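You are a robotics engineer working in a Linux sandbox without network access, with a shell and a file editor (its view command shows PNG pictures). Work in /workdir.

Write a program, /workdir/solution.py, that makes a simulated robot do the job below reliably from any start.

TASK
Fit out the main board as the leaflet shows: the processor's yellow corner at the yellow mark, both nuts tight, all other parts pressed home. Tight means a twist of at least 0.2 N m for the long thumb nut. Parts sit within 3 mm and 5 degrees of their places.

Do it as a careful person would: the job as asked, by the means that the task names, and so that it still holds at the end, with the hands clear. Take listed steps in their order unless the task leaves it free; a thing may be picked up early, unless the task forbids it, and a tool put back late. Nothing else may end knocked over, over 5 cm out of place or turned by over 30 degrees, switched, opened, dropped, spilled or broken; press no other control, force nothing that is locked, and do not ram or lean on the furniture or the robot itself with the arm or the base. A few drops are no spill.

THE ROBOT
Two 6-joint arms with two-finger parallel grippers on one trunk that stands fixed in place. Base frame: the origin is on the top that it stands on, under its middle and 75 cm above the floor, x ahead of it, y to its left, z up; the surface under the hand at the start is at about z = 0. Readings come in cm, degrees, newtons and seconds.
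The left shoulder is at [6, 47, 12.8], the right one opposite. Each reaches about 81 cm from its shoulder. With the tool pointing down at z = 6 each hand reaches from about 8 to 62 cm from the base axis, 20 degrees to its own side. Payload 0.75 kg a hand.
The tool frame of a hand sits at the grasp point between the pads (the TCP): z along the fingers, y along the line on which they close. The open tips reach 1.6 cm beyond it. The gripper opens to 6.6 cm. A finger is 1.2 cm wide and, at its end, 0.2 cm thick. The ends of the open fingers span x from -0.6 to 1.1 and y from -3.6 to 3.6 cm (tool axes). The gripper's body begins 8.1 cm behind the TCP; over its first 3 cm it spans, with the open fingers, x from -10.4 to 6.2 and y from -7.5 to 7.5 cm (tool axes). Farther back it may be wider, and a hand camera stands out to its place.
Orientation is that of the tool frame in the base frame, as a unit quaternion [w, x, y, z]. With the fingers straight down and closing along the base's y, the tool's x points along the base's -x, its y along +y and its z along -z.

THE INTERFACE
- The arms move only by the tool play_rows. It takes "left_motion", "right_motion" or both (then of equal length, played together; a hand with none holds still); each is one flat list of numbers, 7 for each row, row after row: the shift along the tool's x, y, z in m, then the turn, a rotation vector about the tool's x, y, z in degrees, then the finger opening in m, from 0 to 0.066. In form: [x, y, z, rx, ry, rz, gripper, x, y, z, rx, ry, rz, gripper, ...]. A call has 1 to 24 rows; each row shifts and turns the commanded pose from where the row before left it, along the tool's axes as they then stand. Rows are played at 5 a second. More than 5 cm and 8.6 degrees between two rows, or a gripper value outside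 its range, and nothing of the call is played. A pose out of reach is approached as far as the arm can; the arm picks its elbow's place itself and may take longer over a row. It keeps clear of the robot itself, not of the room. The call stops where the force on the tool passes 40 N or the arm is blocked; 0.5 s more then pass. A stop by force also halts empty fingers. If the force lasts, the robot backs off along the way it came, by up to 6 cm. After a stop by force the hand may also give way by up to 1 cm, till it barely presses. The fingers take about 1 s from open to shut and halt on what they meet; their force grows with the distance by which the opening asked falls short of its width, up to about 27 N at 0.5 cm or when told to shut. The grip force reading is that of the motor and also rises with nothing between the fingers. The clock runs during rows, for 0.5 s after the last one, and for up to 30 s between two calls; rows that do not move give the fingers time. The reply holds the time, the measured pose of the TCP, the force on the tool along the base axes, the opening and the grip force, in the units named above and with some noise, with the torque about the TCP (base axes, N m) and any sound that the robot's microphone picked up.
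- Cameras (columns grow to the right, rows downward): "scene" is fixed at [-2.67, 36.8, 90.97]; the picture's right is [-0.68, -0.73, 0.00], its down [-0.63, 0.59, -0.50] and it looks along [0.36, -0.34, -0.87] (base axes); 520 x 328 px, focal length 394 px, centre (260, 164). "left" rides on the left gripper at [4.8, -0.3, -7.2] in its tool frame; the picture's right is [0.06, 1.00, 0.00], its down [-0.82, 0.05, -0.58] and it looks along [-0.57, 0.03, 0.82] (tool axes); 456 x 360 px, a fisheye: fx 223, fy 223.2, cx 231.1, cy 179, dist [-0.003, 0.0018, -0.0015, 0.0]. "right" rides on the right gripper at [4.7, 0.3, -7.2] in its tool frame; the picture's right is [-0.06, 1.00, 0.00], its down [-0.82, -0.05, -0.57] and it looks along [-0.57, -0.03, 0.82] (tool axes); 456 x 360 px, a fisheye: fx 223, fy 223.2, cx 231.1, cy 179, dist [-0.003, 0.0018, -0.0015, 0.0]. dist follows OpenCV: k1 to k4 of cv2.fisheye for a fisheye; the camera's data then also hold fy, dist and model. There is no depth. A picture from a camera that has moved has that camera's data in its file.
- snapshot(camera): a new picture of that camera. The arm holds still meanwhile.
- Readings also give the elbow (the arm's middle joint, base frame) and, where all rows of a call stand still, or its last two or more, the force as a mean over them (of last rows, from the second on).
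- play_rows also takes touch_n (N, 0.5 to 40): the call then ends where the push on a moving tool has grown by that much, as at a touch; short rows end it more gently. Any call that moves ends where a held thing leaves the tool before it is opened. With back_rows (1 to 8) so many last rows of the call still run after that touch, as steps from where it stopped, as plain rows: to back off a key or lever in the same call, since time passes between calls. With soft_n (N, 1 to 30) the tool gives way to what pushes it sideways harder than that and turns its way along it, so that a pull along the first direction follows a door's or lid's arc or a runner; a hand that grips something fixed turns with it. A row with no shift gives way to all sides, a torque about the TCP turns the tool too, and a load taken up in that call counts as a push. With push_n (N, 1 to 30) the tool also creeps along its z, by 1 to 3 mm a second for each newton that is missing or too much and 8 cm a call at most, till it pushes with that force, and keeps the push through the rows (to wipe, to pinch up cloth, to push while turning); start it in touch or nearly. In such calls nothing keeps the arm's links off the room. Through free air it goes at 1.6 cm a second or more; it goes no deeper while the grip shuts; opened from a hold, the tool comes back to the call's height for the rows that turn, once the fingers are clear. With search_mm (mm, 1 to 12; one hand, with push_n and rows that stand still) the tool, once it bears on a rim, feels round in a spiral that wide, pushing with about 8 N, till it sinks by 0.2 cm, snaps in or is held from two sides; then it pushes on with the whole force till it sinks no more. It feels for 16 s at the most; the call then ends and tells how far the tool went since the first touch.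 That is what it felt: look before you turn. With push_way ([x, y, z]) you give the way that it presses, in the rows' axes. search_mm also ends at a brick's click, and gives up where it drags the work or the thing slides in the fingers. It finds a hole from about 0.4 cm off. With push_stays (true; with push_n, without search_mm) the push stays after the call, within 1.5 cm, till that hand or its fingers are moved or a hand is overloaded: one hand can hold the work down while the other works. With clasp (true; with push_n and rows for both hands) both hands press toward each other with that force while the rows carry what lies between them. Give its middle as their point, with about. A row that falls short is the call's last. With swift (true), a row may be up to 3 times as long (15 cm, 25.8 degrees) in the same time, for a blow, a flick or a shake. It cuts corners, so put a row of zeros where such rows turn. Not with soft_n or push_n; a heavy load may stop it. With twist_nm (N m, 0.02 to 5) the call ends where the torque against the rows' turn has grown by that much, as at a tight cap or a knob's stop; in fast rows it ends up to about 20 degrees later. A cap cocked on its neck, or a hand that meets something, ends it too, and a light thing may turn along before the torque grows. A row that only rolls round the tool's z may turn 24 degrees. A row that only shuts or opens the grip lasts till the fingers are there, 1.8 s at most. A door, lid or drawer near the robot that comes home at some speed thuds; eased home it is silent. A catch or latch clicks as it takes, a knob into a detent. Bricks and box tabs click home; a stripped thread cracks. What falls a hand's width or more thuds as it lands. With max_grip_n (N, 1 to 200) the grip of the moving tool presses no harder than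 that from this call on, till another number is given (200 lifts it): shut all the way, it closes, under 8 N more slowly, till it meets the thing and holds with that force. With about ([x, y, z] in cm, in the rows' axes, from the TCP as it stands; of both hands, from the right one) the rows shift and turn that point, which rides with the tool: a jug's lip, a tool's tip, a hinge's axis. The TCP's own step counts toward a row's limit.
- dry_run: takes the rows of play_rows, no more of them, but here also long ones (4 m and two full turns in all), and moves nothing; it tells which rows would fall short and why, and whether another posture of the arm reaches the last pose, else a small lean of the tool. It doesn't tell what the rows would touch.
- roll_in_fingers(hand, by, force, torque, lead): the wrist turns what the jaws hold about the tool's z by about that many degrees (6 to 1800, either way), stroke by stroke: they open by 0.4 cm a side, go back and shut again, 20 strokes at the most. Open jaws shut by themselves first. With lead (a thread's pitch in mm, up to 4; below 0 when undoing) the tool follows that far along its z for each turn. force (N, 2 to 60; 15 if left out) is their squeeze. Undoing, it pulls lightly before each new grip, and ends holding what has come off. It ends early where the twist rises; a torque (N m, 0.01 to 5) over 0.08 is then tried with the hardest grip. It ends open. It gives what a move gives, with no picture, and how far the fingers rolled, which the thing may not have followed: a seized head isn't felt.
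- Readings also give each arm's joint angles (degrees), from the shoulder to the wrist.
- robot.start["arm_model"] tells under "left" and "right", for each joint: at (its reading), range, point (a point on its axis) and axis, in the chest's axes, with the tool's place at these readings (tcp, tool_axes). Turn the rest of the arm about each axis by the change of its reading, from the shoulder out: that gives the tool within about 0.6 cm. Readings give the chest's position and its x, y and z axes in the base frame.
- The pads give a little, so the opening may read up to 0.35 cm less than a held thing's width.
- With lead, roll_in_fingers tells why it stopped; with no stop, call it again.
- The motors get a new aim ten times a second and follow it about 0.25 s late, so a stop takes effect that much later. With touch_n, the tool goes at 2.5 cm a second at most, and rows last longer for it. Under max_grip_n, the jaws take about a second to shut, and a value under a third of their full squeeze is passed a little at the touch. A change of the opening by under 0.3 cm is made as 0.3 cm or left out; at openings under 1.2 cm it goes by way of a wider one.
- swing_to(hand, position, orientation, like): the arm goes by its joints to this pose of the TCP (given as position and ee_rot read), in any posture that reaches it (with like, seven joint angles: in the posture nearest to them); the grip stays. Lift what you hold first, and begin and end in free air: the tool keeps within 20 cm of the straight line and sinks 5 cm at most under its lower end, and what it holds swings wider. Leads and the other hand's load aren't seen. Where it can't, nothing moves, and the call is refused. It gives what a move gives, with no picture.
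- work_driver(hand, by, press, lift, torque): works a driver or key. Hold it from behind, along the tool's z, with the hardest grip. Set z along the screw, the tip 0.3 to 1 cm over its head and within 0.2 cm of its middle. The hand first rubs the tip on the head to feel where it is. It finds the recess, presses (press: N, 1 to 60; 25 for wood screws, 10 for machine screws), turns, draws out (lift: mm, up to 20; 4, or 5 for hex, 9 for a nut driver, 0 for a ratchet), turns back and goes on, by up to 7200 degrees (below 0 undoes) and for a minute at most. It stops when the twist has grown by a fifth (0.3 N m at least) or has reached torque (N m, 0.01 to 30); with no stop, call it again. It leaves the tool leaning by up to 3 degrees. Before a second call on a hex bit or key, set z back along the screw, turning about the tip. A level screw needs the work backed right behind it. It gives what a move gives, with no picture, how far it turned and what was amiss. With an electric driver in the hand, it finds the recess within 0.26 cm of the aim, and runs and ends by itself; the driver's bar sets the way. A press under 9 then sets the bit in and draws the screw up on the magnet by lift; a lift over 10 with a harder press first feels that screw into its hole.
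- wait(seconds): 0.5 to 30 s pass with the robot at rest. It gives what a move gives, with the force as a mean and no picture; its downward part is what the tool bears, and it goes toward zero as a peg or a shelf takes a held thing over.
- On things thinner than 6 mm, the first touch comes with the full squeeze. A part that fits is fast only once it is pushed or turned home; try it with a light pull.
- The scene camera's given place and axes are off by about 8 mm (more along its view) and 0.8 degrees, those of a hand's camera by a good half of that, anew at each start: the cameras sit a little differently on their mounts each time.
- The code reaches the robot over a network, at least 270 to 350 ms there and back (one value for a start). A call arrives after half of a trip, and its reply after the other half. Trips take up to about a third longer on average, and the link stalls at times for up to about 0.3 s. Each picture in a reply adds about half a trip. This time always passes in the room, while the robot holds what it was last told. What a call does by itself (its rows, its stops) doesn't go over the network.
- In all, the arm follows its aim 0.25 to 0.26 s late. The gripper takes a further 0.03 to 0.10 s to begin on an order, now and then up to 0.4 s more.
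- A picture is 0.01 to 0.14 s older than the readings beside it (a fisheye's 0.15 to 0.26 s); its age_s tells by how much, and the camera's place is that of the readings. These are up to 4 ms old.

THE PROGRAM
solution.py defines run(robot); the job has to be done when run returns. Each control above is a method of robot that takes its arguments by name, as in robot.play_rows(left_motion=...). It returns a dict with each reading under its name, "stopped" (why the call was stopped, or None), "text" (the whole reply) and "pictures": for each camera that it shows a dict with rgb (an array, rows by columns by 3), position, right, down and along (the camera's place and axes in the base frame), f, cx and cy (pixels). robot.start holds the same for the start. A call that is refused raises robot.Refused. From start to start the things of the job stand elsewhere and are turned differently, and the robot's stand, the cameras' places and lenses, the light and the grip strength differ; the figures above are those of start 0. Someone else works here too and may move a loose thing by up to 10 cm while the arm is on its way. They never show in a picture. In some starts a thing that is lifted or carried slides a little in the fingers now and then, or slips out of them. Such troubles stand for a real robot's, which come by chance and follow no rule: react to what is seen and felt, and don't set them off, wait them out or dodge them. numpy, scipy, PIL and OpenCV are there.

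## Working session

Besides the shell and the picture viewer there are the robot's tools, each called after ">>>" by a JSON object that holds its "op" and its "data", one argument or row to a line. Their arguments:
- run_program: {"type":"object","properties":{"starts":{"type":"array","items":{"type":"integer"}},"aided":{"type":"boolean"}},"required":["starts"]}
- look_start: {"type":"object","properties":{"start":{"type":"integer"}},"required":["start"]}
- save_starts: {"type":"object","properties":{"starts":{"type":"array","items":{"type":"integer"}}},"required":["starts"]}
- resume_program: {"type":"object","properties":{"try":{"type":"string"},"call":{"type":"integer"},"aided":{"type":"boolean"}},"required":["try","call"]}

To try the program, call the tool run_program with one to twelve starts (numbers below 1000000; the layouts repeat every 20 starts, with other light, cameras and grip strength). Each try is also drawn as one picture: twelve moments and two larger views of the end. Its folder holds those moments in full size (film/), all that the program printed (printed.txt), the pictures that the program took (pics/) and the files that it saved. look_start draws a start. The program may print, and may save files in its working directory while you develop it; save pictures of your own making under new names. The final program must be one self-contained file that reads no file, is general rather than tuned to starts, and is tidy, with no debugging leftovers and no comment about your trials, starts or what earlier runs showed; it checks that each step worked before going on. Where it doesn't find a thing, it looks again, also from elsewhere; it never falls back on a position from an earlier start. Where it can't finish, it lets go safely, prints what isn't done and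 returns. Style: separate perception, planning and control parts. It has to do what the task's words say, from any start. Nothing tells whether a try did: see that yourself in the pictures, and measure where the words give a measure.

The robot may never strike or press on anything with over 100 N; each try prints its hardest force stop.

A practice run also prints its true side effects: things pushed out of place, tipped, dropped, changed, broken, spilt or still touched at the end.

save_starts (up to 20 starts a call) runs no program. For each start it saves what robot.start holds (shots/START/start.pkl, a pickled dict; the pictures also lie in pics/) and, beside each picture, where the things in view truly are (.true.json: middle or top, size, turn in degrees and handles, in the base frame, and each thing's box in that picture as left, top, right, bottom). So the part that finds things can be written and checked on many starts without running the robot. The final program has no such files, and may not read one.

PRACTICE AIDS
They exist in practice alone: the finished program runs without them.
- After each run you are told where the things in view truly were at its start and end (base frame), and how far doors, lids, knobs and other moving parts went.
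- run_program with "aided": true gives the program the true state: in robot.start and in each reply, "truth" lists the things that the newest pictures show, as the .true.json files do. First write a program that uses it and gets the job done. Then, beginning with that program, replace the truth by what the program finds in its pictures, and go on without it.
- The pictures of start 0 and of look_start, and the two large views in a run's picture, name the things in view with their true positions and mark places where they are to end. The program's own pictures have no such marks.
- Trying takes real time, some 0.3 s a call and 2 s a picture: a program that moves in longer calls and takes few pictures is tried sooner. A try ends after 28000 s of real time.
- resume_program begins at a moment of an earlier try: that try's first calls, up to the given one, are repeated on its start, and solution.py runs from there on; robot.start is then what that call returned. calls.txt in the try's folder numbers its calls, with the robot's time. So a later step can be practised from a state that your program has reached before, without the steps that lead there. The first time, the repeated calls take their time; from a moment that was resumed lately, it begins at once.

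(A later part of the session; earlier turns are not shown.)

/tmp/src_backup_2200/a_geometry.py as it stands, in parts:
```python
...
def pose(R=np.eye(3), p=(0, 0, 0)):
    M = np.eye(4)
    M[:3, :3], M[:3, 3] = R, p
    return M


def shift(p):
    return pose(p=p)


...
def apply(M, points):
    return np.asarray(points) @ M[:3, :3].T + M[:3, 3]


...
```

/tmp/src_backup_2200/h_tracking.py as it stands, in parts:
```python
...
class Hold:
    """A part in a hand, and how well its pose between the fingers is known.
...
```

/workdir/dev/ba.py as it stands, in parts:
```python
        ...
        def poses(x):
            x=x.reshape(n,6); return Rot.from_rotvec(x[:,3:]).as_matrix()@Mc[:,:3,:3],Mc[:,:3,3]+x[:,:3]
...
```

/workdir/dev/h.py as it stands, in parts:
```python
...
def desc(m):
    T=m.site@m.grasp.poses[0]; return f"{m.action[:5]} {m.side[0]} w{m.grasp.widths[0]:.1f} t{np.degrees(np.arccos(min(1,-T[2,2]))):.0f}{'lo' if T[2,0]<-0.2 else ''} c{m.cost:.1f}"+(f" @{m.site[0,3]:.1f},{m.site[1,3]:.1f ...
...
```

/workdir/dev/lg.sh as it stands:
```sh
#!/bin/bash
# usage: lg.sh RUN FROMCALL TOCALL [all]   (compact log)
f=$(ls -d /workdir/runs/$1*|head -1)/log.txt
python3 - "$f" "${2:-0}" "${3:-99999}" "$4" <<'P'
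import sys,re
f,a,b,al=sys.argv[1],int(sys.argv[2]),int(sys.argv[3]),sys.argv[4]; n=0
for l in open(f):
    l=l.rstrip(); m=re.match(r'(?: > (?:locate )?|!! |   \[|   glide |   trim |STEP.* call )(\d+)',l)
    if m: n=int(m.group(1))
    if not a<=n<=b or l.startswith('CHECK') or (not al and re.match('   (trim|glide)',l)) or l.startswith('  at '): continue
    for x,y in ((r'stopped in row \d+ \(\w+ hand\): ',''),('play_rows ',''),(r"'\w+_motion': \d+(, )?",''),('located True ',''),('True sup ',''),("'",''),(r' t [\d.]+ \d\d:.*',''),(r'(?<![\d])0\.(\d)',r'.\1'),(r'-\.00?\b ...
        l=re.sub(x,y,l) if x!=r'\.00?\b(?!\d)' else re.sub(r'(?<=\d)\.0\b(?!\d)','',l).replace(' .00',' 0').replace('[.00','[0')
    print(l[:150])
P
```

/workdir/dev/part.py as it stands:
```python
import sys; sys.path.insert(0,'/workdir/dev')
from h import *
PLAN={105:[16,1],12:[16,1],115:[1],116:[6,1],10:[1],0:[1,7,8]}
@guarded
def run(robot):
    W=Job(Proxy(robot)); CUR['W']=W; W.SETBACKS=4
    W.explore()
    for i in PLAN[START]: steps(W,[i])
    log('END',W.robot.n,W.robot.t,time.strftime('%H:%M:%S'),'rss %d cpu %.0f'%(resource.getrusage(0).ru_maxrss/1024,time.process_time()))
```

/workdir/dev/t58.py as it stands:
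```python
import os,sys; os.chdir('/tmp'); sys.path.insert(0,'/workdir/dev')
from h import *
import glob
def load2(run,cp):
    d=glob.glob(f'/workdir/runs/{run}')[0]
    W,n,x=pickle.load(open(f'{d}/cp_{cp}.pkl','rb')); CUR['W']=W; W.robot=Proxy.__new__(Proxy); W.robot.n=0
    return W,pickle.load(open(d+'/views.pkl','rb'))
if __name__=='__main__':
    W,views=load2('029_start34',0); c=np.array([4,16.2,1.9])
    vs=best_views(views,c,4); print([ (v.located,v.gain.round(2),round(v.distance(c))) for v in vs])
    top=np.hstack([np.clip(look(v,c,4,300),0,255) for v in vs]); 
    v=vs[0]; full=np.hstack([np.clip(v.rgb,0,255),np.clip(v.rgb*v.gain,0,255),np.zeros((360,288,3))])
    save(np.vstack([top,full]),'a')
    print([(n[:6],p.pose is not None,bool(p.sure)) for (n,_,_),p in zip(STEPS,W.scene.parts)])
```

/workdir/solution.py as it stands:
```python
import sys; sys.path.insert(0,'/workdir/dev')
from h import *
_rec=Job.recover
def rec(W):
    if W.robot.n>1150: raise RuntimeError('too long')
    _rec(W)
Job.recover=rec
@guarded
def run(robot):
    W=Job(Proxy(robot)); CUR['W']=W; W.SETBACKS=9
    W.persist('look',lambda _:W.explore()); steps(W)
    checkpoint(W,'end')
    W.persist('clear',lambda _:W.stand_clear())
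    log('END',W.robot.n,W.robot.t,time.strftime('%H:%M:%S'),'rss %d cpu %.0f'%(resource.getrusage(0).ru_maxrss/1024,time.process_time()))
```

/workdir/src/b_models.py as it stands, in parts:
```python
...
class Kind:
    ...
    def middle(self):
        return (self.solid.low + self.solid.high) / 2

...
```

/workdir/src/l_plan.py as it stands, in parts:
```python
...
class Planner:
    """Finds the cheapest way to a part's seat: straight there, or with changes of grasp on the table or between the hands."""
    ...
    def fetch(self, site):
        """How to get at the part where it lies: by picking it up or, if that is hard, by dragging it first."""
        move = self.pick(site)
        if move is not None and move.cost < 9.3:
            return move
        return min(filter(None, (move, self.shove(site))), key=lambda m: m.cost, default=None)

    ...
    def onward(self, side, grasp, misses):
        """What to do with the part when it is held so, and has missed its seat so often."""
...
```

```bash
cd /workdir/dev; grep -n "reduce" *.py | head -3; cat > t70.py <<'E'
from t58 import *
def chain(W,i,setb=0):
    n,k,s=STEPS[i]; part=min((p for p in W.scene.parts if p.kind is k and p.step is None),key=lambda p:(p.pose is None,not p.sure))
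    P=Planner(W.eyes,W.scene,part,shift(s),W.rng,setb); m=P.fetch(part.pose); out=['at %s up %s'%(part.middle().round(1),part.pose[2,:3].round(1))]
    for _ in range(7):
        if m is None: out.append('NONE'); break
        out.append(desc(m)+' pad%s'%apply(m.grasp.poses[0],Hold.PADS).round(1))
        if m.action=='seat': break
        if m.action in('pick','hand over'): m=P.onward(m.side,m.grasp,0)
        else: m=P.fetch(m.site)
    print(i,'\n    '.join(out))
for r in sys.argv[1].split(','):
    for i in map(int,sys.argv[2].split(',')):
        try: W,v=load2(r,i)
        except Exception as e: print(r,i,e); continue
        print(r,end=' '); chain(W,i)
E
timeout 550 python3 t70.py 031_start52,031_start59,031_start54,031_start57 15,16 2>&1 | cut -c1-150 | tail -60
```

```text
031_start52 15 at [13.3 25.4  1.5] up [-0.  -1.   0.1]
    pick l w1.8 t3 c4.8 pad[ 2.9 -0.9  3.5]
    hand  r w0.8 t27 c4.4 pad[0.  0.  5.4]
    seat r w0.8 t0 c0.2 pad[0.  0.  5.4]
031_start52 16 at [ 2.1 37.2  0.7] up [ 0.1  1.  -0.1]
    shove l w0.0 t0 c14.9 @-1.4,34.5 up[0.1, 1.0, -0.1] pad[0.1 0.6 2.6]
    pick l w4.8 t6 c9.7 pad[3.3 0.5 3. ]
    hand  r w0.8 t45 c7.3 pad[-2.8  0.   4.9]
    hand  l w0.8 t45 c3.8 pad[0.  0.  4.5]
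    seat l w0.8 t0 c0.1 pad[0.  0.  4.5]
031_start59 15 at [ 1.9 25.1  1.5] up [ 0.  -1.   0.1]
    pick l w1.8 t18 c4.6 pad[ 2.9 -1.1  3.4]
    hand  r w0.8 t52 c4.0 pad[0.  0.  5.4]
    seat r w0.8 t0 c0.1 pad[0.  0.  5.4]
031_start59 16 at [13.6 32.   1.5] up [-0.  -1.   0.1]
    pick l w1.8 t3 c7.8 pad[ 2.9 -0.9  3.5]
    hand  r w0.8 t45 c7.5 pad[-2.8  0.   4.9]
    hand  l w0.8 t45 c3.8 pad[0.  0.  4.5]
    seat l w0.8 t0 c0.1 pad[0.  0.  4.5]
031_start54 15 at [ 6.9 27.7  3.7] up [-0.  0.  1.]
    pick l w0.8 t1 c0.5 pad[0.  0.  4.5]
    seat l w0.8 t0 c0.1 pad[0.  0.  4.5]
031_start54 16 at [ 6.9 33.2  3.7] up [0. 0. 1.]
    pick l w0.8 t0 c0.5 pad[0.  0.  4.5]
    seat l w0.8 t0 c0.1 pad[0.  0.  4.5]
031_start57 15 at [ 6.8 27.   3.7] up [0. 0. 1.]
    pick l w0.8 t1 c0.5 pad[0.  0.  4.5]
    seat l w0.8 t0 c0.1 pad[0.  0.  4.5]
031_start57 16 at [12.5 35.1  1.7] up [ 0.2  0.9 -0.3]
    pick l w4.8 t20 c8.7 pad[3.3 0.2 3. ]
    hand  r w0.8 t52 c7.5 pad[-2.8  0.   4.9]
    hand  l w0.8 t45 c3.8 pad[0.  0.  4.5]
    seat l w0.8 t0 c0.1 pad[0.  0.  4.5]
```

```bash
cd /workdir/dev; sed -i 's/^PLAN=.*/PLAN={s:[13,14,15,16] for s in range(200)}/' part.py; sed -i 's/W.SETBACKS=4/W.SETBACKS=6/' part.py; cp part.py ../solution.py
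```

```text
(no output)
```

>>> {"op": "run_program", "data": {
  "starts": [52,59,54,49,56,50],
  "aided": true
}}

```text
start 52: the program ran to its end; ended at 740 s after 313 calls; force stops 1, the hardest at 42 N; side effects: none; picture: runs/032_start52/film.png
truly, at the start (base frame, cm): processor middle [33.6, -26.5, 1.9], turned -90.0 degrees; heat sink middle [51.4, -37.9, 2.3], turned -125.0 degrees; processor fan middle [38.8, -40.6, 1.6], turned 5.0 degrees; long thumb nut middle [42.0, -24.9, 1.8], turned -93.0 degrees; blue memory module middle [28.0, -32.0, 2.6], turned -90.0 degrees; long thumb nut middle [40.0, -29.7, 2.7], turned -90.0 degrees; blue memory module middle [23.4, -32.0, 2.6], turned -90.0 degrees; green network card middle [39.3, 30.2, 0.8], turned -151.0 degrees; red sound card middle [50.7, 18.6, 1.5], turned -49.0 degrees; chipset cooler middle [53.3, 11.4, 1.1], turned -50.0 degrees; black beeper middle [34.4, 10.4, 1.5], turned -65.0 degrees; orange firmware module middle [39.6, 23.1, 1.5], turned -160.0 degrees; purple security module middle [51.9, 25.1, 1.5], turned 16.0 degrees; teal flash module middle [39.9, 9.0, 1.5], turned -103.0 degrees; yellow loopback plug middle [12.9, 27.0, 0.6], turned -35.0 degrees; yellow loopback plug middle [18.0, 19.8, 0.6], turned -24.0 degrees
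truly, at the end (base frame, cm): processor middle [33.6, -26.5, 1.9], turned -90.0 degrees; heat sink middle [51.4, -37.9, 2.3], turned -125.0 degrees; processor fan middle [38.8, -40.6, 1.6], turned 5.0 degrees; long thumb nut middle [42.0, -24.9, 1.8], turned -93.0 degrees; blue memory module middle [32.8, -11.5, 4.8], turned -90.0 degrees; long thumb nut middle [40.0, -29.7, 2.7], turned -90.0 degrees; blue memory module middle [30.0, -11.5, 4.8], turned -90.0 degrees; green network card middle [34.0, 3.0, 5.9], turned -90.0 degrees; red sound card middle [34.0, 0.0, 5.9], turned -90.0 degrees; chipset cooler middle [53.4, 11.4, 1.1], turned -50.0 degrees; black beeper middle [34.4, 10.4, 1.5], turned -65.0 degrees; orange firmware module middle [39.6, 23.1, 1.5], turned -160.0 degrees; purple security module middle [51.9, 25.1, 1.5], turned 16.0 degrees; teal flash module middle [39.9, 9.0, 1.5], turned -103.0 degrees; yellow loopback plug middle [12.9, 27.0, 0.6], turned -35.0 degrees; yellow loopback plug middle [18.0, 19.8, 0.6], turned -24.0 degrees

start 59: the program ran to its end; ended at 488 s after 213 calls; force stops 0; side effects: none; picture: runs/032_start59/film.png
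truly, at the start (base frame, cm): processor middle [33.6, -26.5, 1.9], turned -90.0 degrees; heat sink middle [52.5, -36.4, 2.2], turned 135.0 degrees; processor fan middle [37.4, -40.1, 1.6], turned 167.0 degrees; long thumb nut middle [40.9, -25.7, 1.8], turned -119.0 degrees; blue memory module middle [28.0, -32.0, 2.6], turned -90.0 degrees; long thumb nut middle [40.0, -29.7, 2.7], turned -90.0 degrees; blue memory module middle [23.4, -32.0, 2.6], turned -90.0 degrees; green network card middle [51.2, 24.7, 1.5], turned -34.0 degrees; red sound card middle [39.5, 18.0, 1.5], turned 70.0 degrees; chipset cooler middle [54.2, 7.4, 1.2], turned 9.0 degrees; black beeper middle [50.3, -0.8, 1.5], turned -37.0 degrees; orange firmware module middle [53.9, 18.1, 0.7], turned -156.0 degrees; purple security module middle [31.1, 23.6, 1.5], turned -31.0 degrees; teal flash module middle [31.7, 10.3, 1.5], turned -172.0 degrees; yellow loopback plug middle [25.1, 0.2, 1.4], turned -114.0 degrees; yellow loopback plug middle [15.1, -6.3, 0.6], turned -78.0 degrees
truly, at the end (base frame, cm): processor middle [33.6, -26.5, 1.9], turned -90.0 degrees; heat sink middle [52.6, -36.4, 2.2], turned 134.0 degrees; processor fan middle [37.4, -40.1, 1.6], turned 167.0 degrees; long thumb nut middle [40.9, -25.7, 1.8], turned -119.0 degrees; blue memory module middle [32.8, -11.5, 4.8], turned -90.0 degrees; long thumb nut middle [40.0, -29.7, 2.7], turned -90.0 degrees; blue memory module middle [30.0, -11.5, 4.9], turned -90.0 degrees; green network card middle [34.0, 3.0, 5.9], turned -90.0 degrees; red sound card middle [34.0, 0.0, 5.9], turned -90.0 degrees; chipset cooler middle [54.2, 7.4, 1.2], turned 9.0 degrees; orange firmware module middle [53.9, 18.1, 0.7], turned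 -156.0 degrees; purple security module middle [31.1, 23.6, 1.5], turned -31.0 degrees; teal flash module middle [31.7, 10.3, 1.5], turned -172.0 degrees; yellow loopback plug middle [25.1, 0.2, 1.4], turned -114.0 degrees; yellow loopback plug middle [15.1, -6.3, 0.6], turned -78.0 degrees; white loopback plug middle [18.1, -16.7, 0.6], turned -70.0 degrees

start 54: the program ran to its end; ended at 326 s after 143 calls; force stops 0; side effects: none; picture: runs/032_start54/film.png
truly, at the start (base frame, cm): processor middle [33.6, -26.5, 1.9], turned -90.0 degrees; heat sink middle [53.6, -37.2, 2.1], turned -113.0 degrees; processor fan middle [37.8, -41.1, 1.6], turned -120.0 degrees; long thumb nut middle [38.8, -25.4, 1.8], turned 115.0 degrees; blue memory module middle [28.0, -32.0, 2.6], turned -90.0 degrees; long thumb nut middle [43.1, -27.9, 1.8], turned 96.0 degrees; blue memory module middle [23.4, -32.0, 2.6], turned -90.0 degrees; green network card middle [44.5, 26.0, 3.7], turned -90.0 degrees; red sound card middle [44.5, 20.5, 3.7], turned -90.0 degrees; chipset cooler middle [41.5, 9.2, 1.9], turned 72.0 degrees; black beeper middle [55.9, 11.7, 0.7], turned 27.0 degrees; orange firmware module middle [37.4, 23.3, 1.5], turned -137.0 degrees; purple security module middle [51.5, 20.9, 1.5], turned 15.0 degrees; teal flash module middle [51.2, 8.7, 1.5], turned -27.0 degrees; yellow loopback plug middle [11.7, -7.9, 0.6], turned 84.0 degrees; yellow loopback plug middle [22.0, 4.1, 1.4], turned -155.0 degrees
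truly, at the end (base frame, cm): processor middle [33.6, -26.5, 1.9], turned -90.0 degrees; heat sink middle [53.7, -37.2, 2.1], turned -113.0 degrees; processor fan middle [37.8, -41.1, 1.6], turned -120.0 degrees; long thumb nut middle [38.8, -25.4, 1.8], turned 115.0 degrees; blue memory module middle [32.8, -11.5, 4.8], turned -90.0 degrees; long thumb nut middle [43.1, -27.9, 1.8], turned 96.0 degrees; blue memory module middle [30.0, -11.5, 4.8], turned -90.0 degrees; green network card middle [34.0, 3.0, 5.9], turned -90.0 degrees; red sound card middle [34.0, 0.0, 5.9], turned -90.0 degrees; black beeper middle [55.9, 11.7, 0.7], turned 27.0 degrees; orange firmware module middle [37.4, 23.3, 1.5], turned -137.0 degrees; purple security module middle [51.5, 20.9, 1.5], turned 15.0 degrees; teal flash module middle [51.2, 8.7, 1.5], turned -27.0 degrees; yellow loopback plug middle [11.7, -7.9, 0.6], turned 84.0 degrees; yellow loopback plug middle [22.0, 4.1, 1.4], turned -155.0 degrees; white loopback plug middle [17.4, 12.3, 0.6], turned -40.0 degrees

start 49: the program ran to its end; ended at 682 s after 312 calls; force stops 0; side effects: none; picture: runs/032_start49/film.png
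truly, at the start (base frame, cm): processor middle [33.6, -16.5, 1.9], turned -90.0 degrees; heat sink middle [47.8, -22.0, 2.3], turned -90.0 degrees; processor fan middle [33.0, -27.6, 1.6], turned -19.0 degrees; long thumb nut middle [40.0, -14.5, 2.7], turned -90.0 degrees; blue memory module middle [28.0, -22.0, 2.6], turned -90.0 degrees; long thumb nut middle [40.0, -19.7, 2.7], turned -90.0 degrees; blue memory module middle [23.4, -22.0, 2.6], turned -90.0 degrees; green network card middle [51.3, 35.7, 1.5], turned 149.0 degrees; red sound card middle [44.5, 30.5, 3.7], turned -90.0 degrees; chipset cooler middle [43.8, 20.0, 2.0], turned 37.0 degrees; black beeper middle [50.9, 12.9, 1.5], turned -112.0 degrees; orange firmware module middle [35.8, 33.3, 1.5], turned -176.0 degrees; purple security module middle [42.9, 26.5, 1.5], turned -68.0 degrees; teal flash module middle [52.6, 24.8, 1.3], turned 12.0 degrees; yellow loopback plug middle [20.5, 24.5, 1.4], turned -38.0 degrees; yellow loopback plug middle [23.3, 10.5, 1.4], turned 86.0 degrees
truly, at the end (base frame, cm): processor middle [33.6, -16.5, 1.9], turned -90.0 degrees; heat sink middle [47.8, -22.0, 2.3], turned -90.0 degrees; processor fan middle [33.0, -27.6, 1.6], turned -19.0 degrees; long thumb nut middle [40.0, -14.5, 2.7], turned -90.0 degrees; blue memory module middle [32.8, -1.5, 4.8], turned -90.0 degrees; long thumb nut middle [40.0, -19.7, 2.7], turned -90.0 degrees; blue memory module middle [30.0, -1.5, 4.8], turned -90.0 degrees; green network card middle [34.0, 12.9, 5.9], turned -90.0 degrees; red sound card middle [34.0, 10.0, 5.9], turned -90.0 degrees; black beeper middle [50.9, 12.9, 1.5], turned -112.0 degrees; orange firmware module middle [35.8, 33.3, 1.5],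 turned -176.0 degrees; purple security module middle [42.9, 26.5, 1.5], turned -69.0 degrees; teal flash module middle [52.7, 24.8, 1.2], turned 6.0 degrees; yellow loopback plug middle [20.5, 24.5, 1.4], turned -38.0 degrees; yellow loopback plug middle [23.3, 10.5, 1.4], turned 86.0 degrees; white loopback plug middle [18.5, 34.5, 0.9], turned 93.0 degrees

start 56: the program ran to its end; ended at 899 s after 386 calls; force stops 1, the hardest at 40 N; side effects: none; picture: runs/032_start56/film.png
truly, at the start (base frame, cm): processor middle [33.6, -16.5, 1.9], turned -90.0 degrees; heat sink middle [52.3, -30.5, 2.3], turned 20.0 degrees; processor fan middle [37.4, -25.7, 1.6], turned 89.0 degrees; long thumb nut middle [44.8, -15.2, 1.8], turned -127.0 degrees; blue memory module middle [28.0, -22.0, 2.6], turned -90.0 degrees; long thumb nut middle [40.3, -18.4, 1.8], turned 160.0 degrees; blue memory module middle [23.4, -22.0, 2.6], turned -90.0 degrees; green network card middle [47.6, 33.4, 2.7], turned 98.0 degrees; red sound card middle [51.4, 27.3, 1.7], turned 15.0 degrees; chipset cooler middle [55.0, 4.9, 1.1], turned -131.0 degrees; black beeper middle [53.5, 20.2, 0.7], turned 96.0 degrees; orange firmware module middle [41.5, 27.5, 1.5], turned -113.0 degrees; purple security module middle [34.0, 38.0, 1.5], turned 110.0 degrees; teal flash module middle [53.6, -3.7, 1.2], turned -22.0 degrees; yellow loopback plug middle [20.1, 23.2, 1.4], turned 74.0 degrees; yellow loopback plug middle [20.9, 9.4, 1.4], turned -117.0 degrees
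truly, at the end (base frame, cm): processor middle [33.6, -16.5, 1.9], turned -90.0 degrees; heat sink middle [52.5, -30.5, 2.3], turned 21.0 degrees; processor fan middle [37.4, -25.7, 1.6], turned 89.0 degrees; long thumb nut middle [44.8, -15.2, 1.8], turned -127.0 degrees; blue memory module middle [32.8, -1.5, 4.8], turned -90.0 degrees; long thumb nut middle [40.3, -18.4, 1.8], turned 160.0 degrees; blue memory module middle [30.0, -1.5, 4.8], turned -90.0 degrees; green network card middle [34.0, 13.0, 5.9], turned -90.0 degrees; red sound card middle [34.0, 9.9, 6.0], turned -90.0 degrees; chipset cooler middle [55.0, 4.9, 1.1], turned -131.0 degrees; orange firmware module middle [41.5, 27.5, 1.5], turned -113.0 degrees; purple security module middle [34.0, 38.0, 1.5], turned 110.0 degrees; teal flash module middle [53.6, -3.7, 1.2], turned -22.0 degrees; yellow loopback plug middle [20.1, 23.2, 1.4], turned 74.0 degrees; yellow loopback plug middle [20.9, 9.4, 1.4], turned -117.0 degrees; white loopback plug middle [10.7, -2.9, 0.6], turned -159.0 degrees

start 50: the program ran to its end; ended at 519 s after 228 calls; force stops 0; side effects: none; picture: runs/032_start50/film.png
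truly, at the start (base frame, cm): processor middle [33.6, -16.5, 1.9], turned -90.0 degrees; heat sink middle [47.8, -22.0, 2.3], turned -90.0 degrees; processor fan middle [33.9, -27.2, 1.6], turned -123.0 degrees; long thumb nut middle [40.0, -14.5, 2.7], turned -90.0 degrees; blue memory module middle [28.0, -22.0, 2.6], turned -90.0 degrees; long thumb nut middle [38.8, -19.8, 1.8], turned 71.0 degrees; blue memory module middle [23.4, -22.0, 2.6], turned -90.0 degrees; green network card middle [53.0, 35.0, 1.3], turned 25.0 degrees; red sound card middle [34.4, 27.5, 1.6], turned 124.0 degrees; chipset cooler middle [54.3, 15.2, 1.2], turned 83.0 degrees; black beeper middle [44.4, 24.4, 1.5], turned -29.0 degrees; orange firmware module middle [43.9, 32.2, 1.7], turned 90.0 degrees; purple security module middle [53.4, 27.6, 0.8], turned 11.0 degrees; teal flash module middle [29.8, 19.4, 1.5], turned -132.0 degrees; yellow loopback plug middle [19.2, 13.3, 1.1], turned -40.0 degrees; yellow loopback plug middle [21.9, 16.8, 1.4], turned -136.0 degrees
truly, at the end (base frame, cm): processor middle [33.6, -16.5, 1.9], turned -90.0 degrees; heat sink middle [47.8, -22.0, 2.3], turned -90.0 degrees; processor fan middle [33.9, -27.2, 1.6], turned -123.0 degrees; long thumb nut middle [40.0, -14.5, 2.7], turned -90.0 degrees; blue memory module middle [32.8, -1.5, 4.8], turned -90.0 degrees; long thumb nut middle [38.8, -19.8, 1.8], turned 71.0 degrees; blue memory module middle [30.0, -1.5, 4.8], turned -90.0 degrees; green network card middle [34.0, 13.0, 5.9], turned -90.0 degrees; red sound card middle [34.0, 10.0, 5.9], turned -90.0 degrees; chipset cooler middle [54.3, 15.2, 1.2], turned 83.0 degrees; orange firmware module middle [43.9, 32.3, 1.7], turned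 90.0 degrees; purple security module middle [53.4, 27.6, 0.8], turned 10.0 degrees; teal flash module middle [29.8, 19.4, 1.5], turned -132.0 degrees; yellow loopback plug middle [19.1, 13.3, 1.1], turned -38.0 degrees; yellow loopback plug middle [21.9, 16.8, 1.4], turned -136.0 degrees; white loopback plug middle [16.2, 23.3, 0.6], turned 38.0 degrees
```

```bash
cd /workdir/dev; python3 cs.py 032 | cut -c1-140; grep -h -E "^!!|^STEP|^END" /workdir/runs/032_start{52,49,56,50}/log.txt | cut -c1-100
```

```text
3259 74 14 r al -0.0 z 2.1 lean 1 OK  T0 w(-4,-18,71) w(-5,0,54) b(-2,-1,23)
3250 88 13 r al -0.0 z 1.9 lean -1 OK  T1 w(15,-7,70) w(-2,-2,52) b(6,-2,27) b(2,-1,7)
3250 110 14 r al -0.0 z 2.0 lean 2 OK  T2 w(4,11,65) w(4,-7,49) b(5,-8,9)
3250 50 13 r al -0.0 z 2.1 lean 1 XX  T1 w(10,11,68) w(-7,-6,51) b(1,-3,32) b(2,-4,34) T3
3256 54 13 r al -0.0 z 2.6 lean 0 XX  T2 w(2,-1,48) w(5,3,30) b(14,5,12) b(15,4,11) T2
3249 79 14 r al -0.0 z 2.1 lean 0 OK  T1 w(10,11,64) w(-3,-5,43) b(-1,-3,30) b(-5,-3,4)
3254 79 14 r al -0.0 z 2.2 lean -0 OK  T1 w(-6,1,57) w(-5,1,33) b(-1,2,-3)
3259 50 13 r al 0.0 z 2.0 lean 0 OK  T1 w(7,-4,73) w(1,3,53) b(-5,3,15)
3252 78 14 r al -0.1 z 2.1 lean 0 XX  T1 w(7,5,64) w(5,2,47) b(8,3,47) b(8,2,48) T1
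3252 56 13 r al 0.1 z 2.1 lean 1 OK  T1 w(2,-4,57) w(-7,4,42) b(-3,2,2)
3256 97 14 r al -0.1 z 2.2 lean 1 OK  T2 w(8,7,103) w(3,-8,83) b(6,-9,70) b(3,-10,43)
3254 50 13 r al 0.1 z 2.1 lean 3 OK  T3 w(14,0,68) w(-4,1,50) b(-6,2,34) b(-11,1,7)
3252 117 14 r al 0.1 z 2.1 lean 1 XX  T2 w(3,18,61) w(5,2,46) b(3,3,39) b(-3,-2,22) T2
3249 56 13 r al -0.1 z 2.6 lean 0 OK  T0 w(0,12,51) w(-3,-2,30) b(-6,0,-4)
3249 154 15 l al -0.0 z 4.5 lean -1 XX  T4 w(39,4,90) w(-7,-9,81) w(-35,-11,49) b(-32,-25,50) b(-24,-17,49) T13
3259 198 16 l al -0.0 z 4.4 lean -1 OK  T1 w(10,-6,62) w(-6,12,39) b(-10,-13,24) b(-1,16,-5)
3249 195 15 l al 0.0 z 4.5 lean -0 XX  T1 w(5,-14,52) w(-2,2,32) b(-11,-14,-5) T2
3256 290 16 l al 0.0 z 4.5 lean 1 XX  T2 w(0,-1,48) w(-3,-1,39) w(-6,6,31) b(0,-9,28) b(0,-7,25) T26
3256 151 15 l al 0.0 z 4.5 lean 1 XX  T1 w(-2,-5,63) w(-1,-3,55) w(-12,5,41) b(-11,-13,41) b(-10,-6,40) T95
3249 128 15 l al 0.0 z 4.4 lean -0 XX  T3 w(37,3,89) w(-10,-10,76) b(-32,-16,59) b(-52,-22,41) T5
3249 105 15 l al 0.0 z 4.5 lean -1 XX  T1 w(-11,-1,52) w(-13,-6,36) b(-28,-28,19) b(-42,-20,9) T5
3259 118 15 r al 0.0 z 5.3 lean -0 OK  T0 w(0,0,56) w(-7,-17,28) b(-5,2,2)
3256 215 15 l al -0.0 z 4.3 lean 1 XX  T2 w(15,8,43) w(16,36,8) T5
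3250 213 16 l al 0.1 z 4.4 lean 1 OK  T1 w(9,7,48) w(-17,-1,25) b(-27,-16,12) b(-11,8,-22)
3254 102 15 l al 0.1 z 4.5 lean -0 OK  T1 w(-4,-8,55) w(-3,3,28) b(-6,7,-10)
3252 234 15 r al 0.1 z 5.4 lean -0 OK  T0 w(7,1,53) w(-12,-11,28) b(-14,2,0) b(0,0,-11)
3254 126 16 l al -0.1 z 4.4 lean -1 OK  T1 w(-6,-6,51) w(-12,-4,18) b(-16,-9,13) b(-2,13,-23)
3256 371 16 l al 0.1 z 5.2 lean -1 OK  T0 w(14,-3,76) w(-2,8,61) b(-14,-3,33) b(-4,10,9)
3249 247 15 l al -0.1 z 5.2 lean -1 OK  T1 w(-1,-3,60) w(0,-5,42) b(-1,-13,22) b(-8,1,4)
3249 218 15 l al 0.1 z 4.6 lean 2 XX  T3 w(18,8,93) w(-34,-5,56) b(-28,-18,56) b(-26,-17,56) T13
3259 171 16 l al -0.1 z 4.3 lean 2 XX  T2 w(-4,-15,65) w(-20,-4,46) b(-36,-22,30) b(-49,-18,22) T5
3250 160 15 l al -0.1 z 5.1 lean 30 OK  T1 w(14,4,55) w(3,-3,35) b(2,-9,19) b(-4,-4,-8)
3249 298 16 l al -0.1 z 4.5 lean -0 OK  T2 w(-3,-3,42) w(3,-6,28) b(3,-4,-21)
3256 233 15 l al 0.2 z 4.0 lean 3 OK  T2 w(-2,8,51) w(6,17,23) b(9,1,-7)
3252 288 16 l al -0.7 z 4.7 lean 0 XX  T4 w(-34,-7,50) w(-27,-9,11) b(-34,-19,-6) T4
STEP 13 first memory module call 42 t 80.7 22:04:25 rss 214 cpu 49 rows 56 snap 38
STEP 14 second memory module call 70 t 174.9 22:06:20 rss 217 cpu 55 rows 153 snap 49
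STEP 15 red card call 141 t 324.6 22:10:20 rss 217 cpu 63 rows 366 snap 67
!! 161 red card: the fingers did not meet the part as they should
!! 162 red card: the part has left the fingers
!! 198 red card: the arm was stopped on its way
!! 199 red card: the part has left the fingers
STEP 16 green card call 250 t 597.9 22:16:07 rss 251 cpu 108 rows 628 snap 105
END 313 739.4 22:19:21 rss 251 cpu 129
STEP 13 first memory module call 42 t 78.1 22:04:03 rss 202 cpu 44 rows 53 snap 35
STEP 14 second memory module call 71 t 171.3 22:06:08 rss 217 cpu 50 rows 160 snap 46
STEP 15 red card call 96 t 220.8 22:07:38 rss 217 cpu 52 rows 244 snap 50
!! 178 red card: the part is not where it should be
!! 234 red card: the part is not where it should be
STEP 16 green card call 263 t 562.8 22:17:10 rss 217 cpu 83 rows 741 snap 93
END 312 681.9 22:19:59 rss 248 cpu 103
STEP 13 first memory module call 42 t 76.2 22:03:56 rss 201 cpu 41 rows 50 snap 35
STEP 14 second memory module call 85 t 199.6 22:06:39 rss 223 cpu 49 rows 192 snap 47
STEP 15 red card call 115 t 268.3 22:08:37 rss 223 cpu 54 rows 295 snap 56
!! 175 red card: the part is not where it should be
!! 227 red card: the part did not go into its socket
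STEP 16 green card call 247 t 572.4 22:16:07 rss 258 cpu 91 rows 662 snap 101
!! 315 green card: the part is not where it should be
END 386 898.7 22:23:23 rss 258 cpu 139
STEP 13 first memory module call 42 t 72.8 22:04:00 rss 203 cpu 42 rows 52 snap 34
STEP 14 second memory module call 102 t 229.3 22:07:55 rss 221 cpu 50 rows 264 snap 47
STEP 15 red card call 126 t 276.0 22:09:22 rss 221 cpu 52 rows 344 snap 52
!! 129 red card: the part is not where it should be
STEP 16 green card call 177 t 401.8 22:12:28 rss 256 cpu 75 rows 492 snap 66
END 228 518.4 22:15:11 rss 256 cpu 91
```

```bash
cd /workdir/runs; /workdir/dev/lg.sh 032_start49 105 235 all | grep -v -E "closed|fingers " | sed -E 's/np\.|array//g' | cut -c1-150 | head -130
```

```text
 > 105 seat l w.8 t1 c.1
 held1 True m 1.23 1.20 [-.01 .02 -.01 | .3 .1 -.1] w .67 T[.01 .06 -.09] yaw -89/0 tilt 1/0
 glide 108 err [-.10 -.02 .02 | .2 .2 -.4] F [.9, -1.4, 5.3]
 glide 109 err [.04 .03 .06 | .2 .2 -.3] F [-.7, -1.8, 4.7]
 wr< [.02 .05 .96 | .2 .2 9.7]
 wr> [-.11 -.01 .52 | -.1 -.1 9.5]
 glide 111 err [-.06 .01 0 | .1 .4 .1] F [1, -2.1, -7.5]
 glide 112 err [.01 -.01 -.05 | -.2 .2 -.2] F [-4.1, 5.8, 1.2]
 glide 113 err [-.01 .02 -.01 | -.2 .1 -.2] F [.7, -.1, 4.8]
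 wr< [-.03 .01 .81 | -.2 .1 -.2]
 wr> [-.13 -.06 .36 | .1 .0 .0]
 bore 12 to [-.28 -.28 .19 | -.3 .2 -.2]
 bore 18 to [-.42 -.20 .09 | -.3 .4 -.3]
 glide 119 err [0 -.07 .02 | -.1 .1 -.2] F [.1, -1.6, -6.6]
 confirm ok [-.29 -.03 .29 | .4 -1.5 .0] T[-.24 .08 .34] yaw -90/-0 tilt 5/1
 > 120 pick l w.8 t1 c.5
 confirm ok [-.08 -.12 .07 | -1.2 -.2 0] T[-.32 .02 .42] yaw -90/0 tilt 5/2
 glide 123 err [.05 -.07 -.01 | 0 .2 .1] F [.1, -1.5, 4.8]
 glide 124 err [.06 -.07 0 | 0 .2 .1] F [.7, -.9, 5.6]
 glide 125 err [.01 .02 -.09 | 0 .1 .0] F [6, -7.3, 2.6]
 glide 127 err [.04 -.05 -.14 | .1 .0 .2] F [.6, -2, -7.8]
 held1 True m 1.21 1.24 [.03 .02 .03 | .4 -.2 -.1] w .67 T[-.30 .01 .35] yaw -90/0 tilt 5/2
 > 128 seat l w.8 t0 c.1
 held1 True m 1.28 1.28 [-.01 .01 0 | .2 -.3 -.1] w .67 T[-.33 -.01 .27] yaw -90/0 tilt 3/0
 glide 131 err [-.07 .05 -.23 | .2 0 -.1] F [.0, -.2, 3]
 glide 132 err [-.03 0 .17 | .1 -.2 -.1] F [-.5, 1.2, 5.2]
 wr< [-.01 .01 1.06 | .1 -.2 9.9]
 wr> [.37 .03 .89 | -.4 -.5 10.4]
 glide 134 err [0 .07 -.09 | .2 .3 0] F [1.2, -2.2, -7.4]
 glide 135 err [.05 -.03 -.02 | -.1 -.3 .2] F [1.2, -1.4, 4.9]
 glide 136 err [0 .04 -.30 | .2 .0 .2] F [-3.6, 3.1, 1]
 trim 137 [-.05 .02 .60 | .1 .3 0]
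 trim 138 [-.05 .01 .61 | .1 .3 0]
 trim 139 [-.05 0 .62 | .1 .3 0]
 wr< [-.05 0 .91 | .1 .3 0]
 wr> [-.10 -.10 .76 | 0 -.1 -.3]
 bore 12 to [-.32 -.16 .59 | -.1 .0 -.3]
 bore 18 to [-.52 -.22 .41 | 0 .3 -.4]
 glide 145 err [.01 -.01 -.10 | -.1 -.1 .1] F [1.3, -2.7, -7.5]
 confirm ok [-.28 -.01 .26 | 1.4 -2 .1] T[-.16 .05 .29] yaw -90/0 tilt 5/2
 > 146 pick l w.8 t2 c.5
 confirm True False [-.17 -.11 .11 | -1 1.5 0] T[-.26 -.01 .42] yaw -90/0 tilt 5/1
 glide 149 err [-.02 .02 -.04 | .3 -.1 .0] F [1.1, -1.5, 4.5]
 glide 150 err [-.08 .02 -.03 | .1 .2 .2] F [.5, -1.2, 5]
 glide 151 err [-.01 -.06 -.01 | -.2 .0 .3] F [1.1, -1.6, 4.5]
 glide 153 err [.03 0 -.06 | 0 .0 -.1] F [.5, -1.8, -6.5]
 held1 True m 1.20 1.26 [0 .01 .01 | .2 -.9 -.3] w .67 T[-.32 .04 .33] yaw -89/0 tilt 5/1
 > 154 seat l w.8 t1 c.0
 held1 True m 1.23 1.24 [.01 .02 .01 | .3 -.2 -.1] w .67 T[-.26 0 .30] yaw -90/0 tilt 4/0
 glide 157 err [.01 .05 .01 | .0 .3 .3] F [.4, -.8, 3.4]
 glide 158 err [.12 -.04 .14 | -.4 .0 -.1] F [5.8, -6.3, 10.9]
 wr< [.12 -.08 1.04 | -.4 .0 9.9]
 wr> [.39 .04 .90 | -.4 -.5 9.7]
 glide 160 err [-.04 -.03 -.04 | .1 .1 0] F [1.6, -2.6, -6.8]
 glide 161 err [-.07 -.07 -.17 | .1 .0 -.2] F [-5.8, 6.8, -1.2]
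 glide 162 err [-.05 -.01 -.13 | -.1 -.1 -.2] F [1, -2.9, 3]
 trim 163 [-.02 0 .77 | .0 -.2 -.3]
 wr< [-.02 0 1.07 | .0 -.2 -.3]
 wr> [-.07 -.09 .81 | .0 .0 0]
 glide 166 err [.03 -.06 -.05 | -.1 .1 -.1] F [.6, -1.7, -7.1]
 glide 167 err [.05 -.12 .15 | -.1 -.2 -.2] F [9.3, -12.7, .4]
 glide 168 err [.03 .09 -.22 | -.1 .2 .1] F [.4, -.6, 4.3]
 trim 169 [-.08 .03 .69 | -.2 .4 .1]
 trim 170 [-.07 .02 .71 | -.2 .4 0]
 trim 171 [.13 -.11 .72 | -.6 -.1 0]
 wr< [.13 -.11 1.03 | -.6 -.1 0]
 wr> [-.35 -.11 .49 | .2 .5 -.6]
 bore 12 to [-.32 -.25 .50 | .0 .2 -.3]
 bore 18 to [-.24 -.17 .49 | -.3 .2 -.4]
 glide 177 err [-.02 -.04 -.09 | .1 .1 -.1] F [1.6, -2.3, -7.3]
 confirm False False [0 0 0 | .0 .0 .0] T[-.08 .63 .05] yaw -90/-0 tilt 13/0
!! 178 red card: is not where it should be
 > locate 178 [-3.48 7.03 3. ]
 find 2 views (([-3.41, 6.49, 6.1 ]), ([.11, .2 , .97]), False_, T[-.01 .09 0] yaw -90/-1 tilt 13/13)
 glide 185 err [.01 -.02 .12 | .2 .0 -.2] F [2, -2.2, -7]
 find 4 views (([-3.38, 6.48, 6.07]), ([.1 , .2 , .97]), True_, T[.02 .08 -.03] yaw -90/-1 tilt 13/13)
 > 187 pick l w.8 t13 c.6
 confirm ok [0 0 0 | 0 0 .0] T[.01 .08 -.03] yaw -90/-1 tilt 13/13
 glide 190 err [-.01 -.01 -.02 | .2 .4 -.1] F [1.3, -2, 4.2]
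 glide 191 err [.03 -.03 -.01 | 0 .1 -.2] F [-.1, .6, 4.9]
 glide 192 err [.01 0 -.03 | -.3 0 .3] F [.8, -2.4, 4.7]
 glide 194 err [.05 -.05 -.11 | .1 .0 0] F [1.2, -1, -6.9]
 held1 True m 1.33 1.32 [.01 .02 0 | .4 -.2 .0] w .67 T[.08 .09 -.08] yaw -89/-1 tilt 13/13
 > 195 seat l w.8 t0 c.1
 held1 True m 1.17 1.16 [.02 0 -.01 | .0 .6 -.1] w .67 T[-.02 .03 -.04] yaw -90/0 tilt 1/0
 glide 198 err [.01 .06 -.42 | .3 .2 -.1] F [3.2, -3.8, 2.8]
 glide 199 err [.04 0 0 | 0 .1 -.1] F [9.3, -11.4, -1.4]
 wr< [.03 -.01 .90 | 0 .1 9.9]
 wr> [.05 -.14 .52 | 0 -.1 9.8]
 glide 201 err [.09 -.02 -.12 | 0 .1 -.1] F [1.8, -2, -7.1]
 glide 202 err [-.01 -.01 -.03 | .2 .2 .1] F [10.9, -14.2, -.3]
 glide 203 err [-.07 .02 -.19 | .1 .2 .0] F [.6, -1.5, 4.2]
 trim 204 [-.02 -.02 .70 | 0 0 -.1]
 wr< [-.02 -.02 .62 | 0 0 -.1]
 wr> [-.02 .02 .32 | .1 .2 -.2]
 bore 12 to [-.11 -.14 -.05 | -.4 .1 -.2]
 glide 209 err [.02 -.06 -.04 | 0 .1 -.2] F [1.3, -2.5, -7.5]
 confirm ok [-.34 -.03 .14 | .6 .8 .1] T[-.27 .07 .29] yaw -90/0 tilt 2/1
 > 210 pick l w.8 t1 c.5
 confirm ok [-.06 -.09 .05 | -1 .5 .0] T[-.31 .03 .34] yaw -90/0 tilt 2/1
 glide 213 err [.01 -.04 .01 | -.2 0 -.1] F [.2, -1.1, 4.5]
 glide 214 err [-.03 0 -.03 | -.2 -.1 .0] F [.5, -.7, 4.7]
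 glide 215 err [.03 -.06 0 | -.2 -.1 .0] F [.8, -.8, 4.8]
 glide 217 err [.11 .02 -.13 | .1 .1 -.3] F [1.1, -.7, -7.1]
 held1 True m 1.22 1.21 [.07 .02 .05 | .3 1.7 -.3] w .67 T[-.31 .10 .35] yaw -90/-0 tilt 1/3
 > 218 seat l w.8 t2 c.1
 held1 True m 1.21 1.24 [-.01 .01 .01 | .2 .1 -.1] w .67 T[-.33 .07 .31] yaw -90/-0 tilt 3/0
 glide 221 err [.03 .10 -.41 | .5 .1 -.3] F [.4, -1.3, 4.9]
 glide 222 err [.01 .13 .07 | .2 .0 -.3] F [5.5, -7, -.5]
 wr< [.01 .15 .97 | .2 0 9.7]
 wr> [.18 .08 .93 | -.4 -.6 9.4]
 glide 224 err [-.03 .03 -.29 | .1 .1 0] F [1.4, -1.4, -6.4]
 glide 225 err [-.09 -.06 -.26 | .1 .1 .3] F [-2.6, 2.5, 2.2]
 trim 226 [0 -.05 .63 | .1 0 .3]
 trim 227 [-.02 -.02 .62 | .1 0 .3]
 wr< [-.02 -.02 .94 | .1 0 .3]
 wr> [-.34 -.05 .57 | .1 .2 -.5]
 bore 12 to [-.28 -.18 .57 | -.3 0 -.4]
 bore 18 to [-.26 -.17 .57 | -.4 0 -.5]
 glide 233 err [-.01 .05 -.30 | .1 .1 .1] F [1.4, -.8, -7.3]
 confirm False False [0 0 0 | .0 .0 .0] T[-.08 .63 .05] yaw -90/-0 tilt 13/0
!! 234 red card: is not where it should be
 > locate 234 [-3.48 7.03 3. ]
 find 2 views (([-3.38, 6.49, 6.06]), ([.1 , .21, .97]), True_, T[.02 .09 -.04] yaw -90/-1 tilt 13/13)
```

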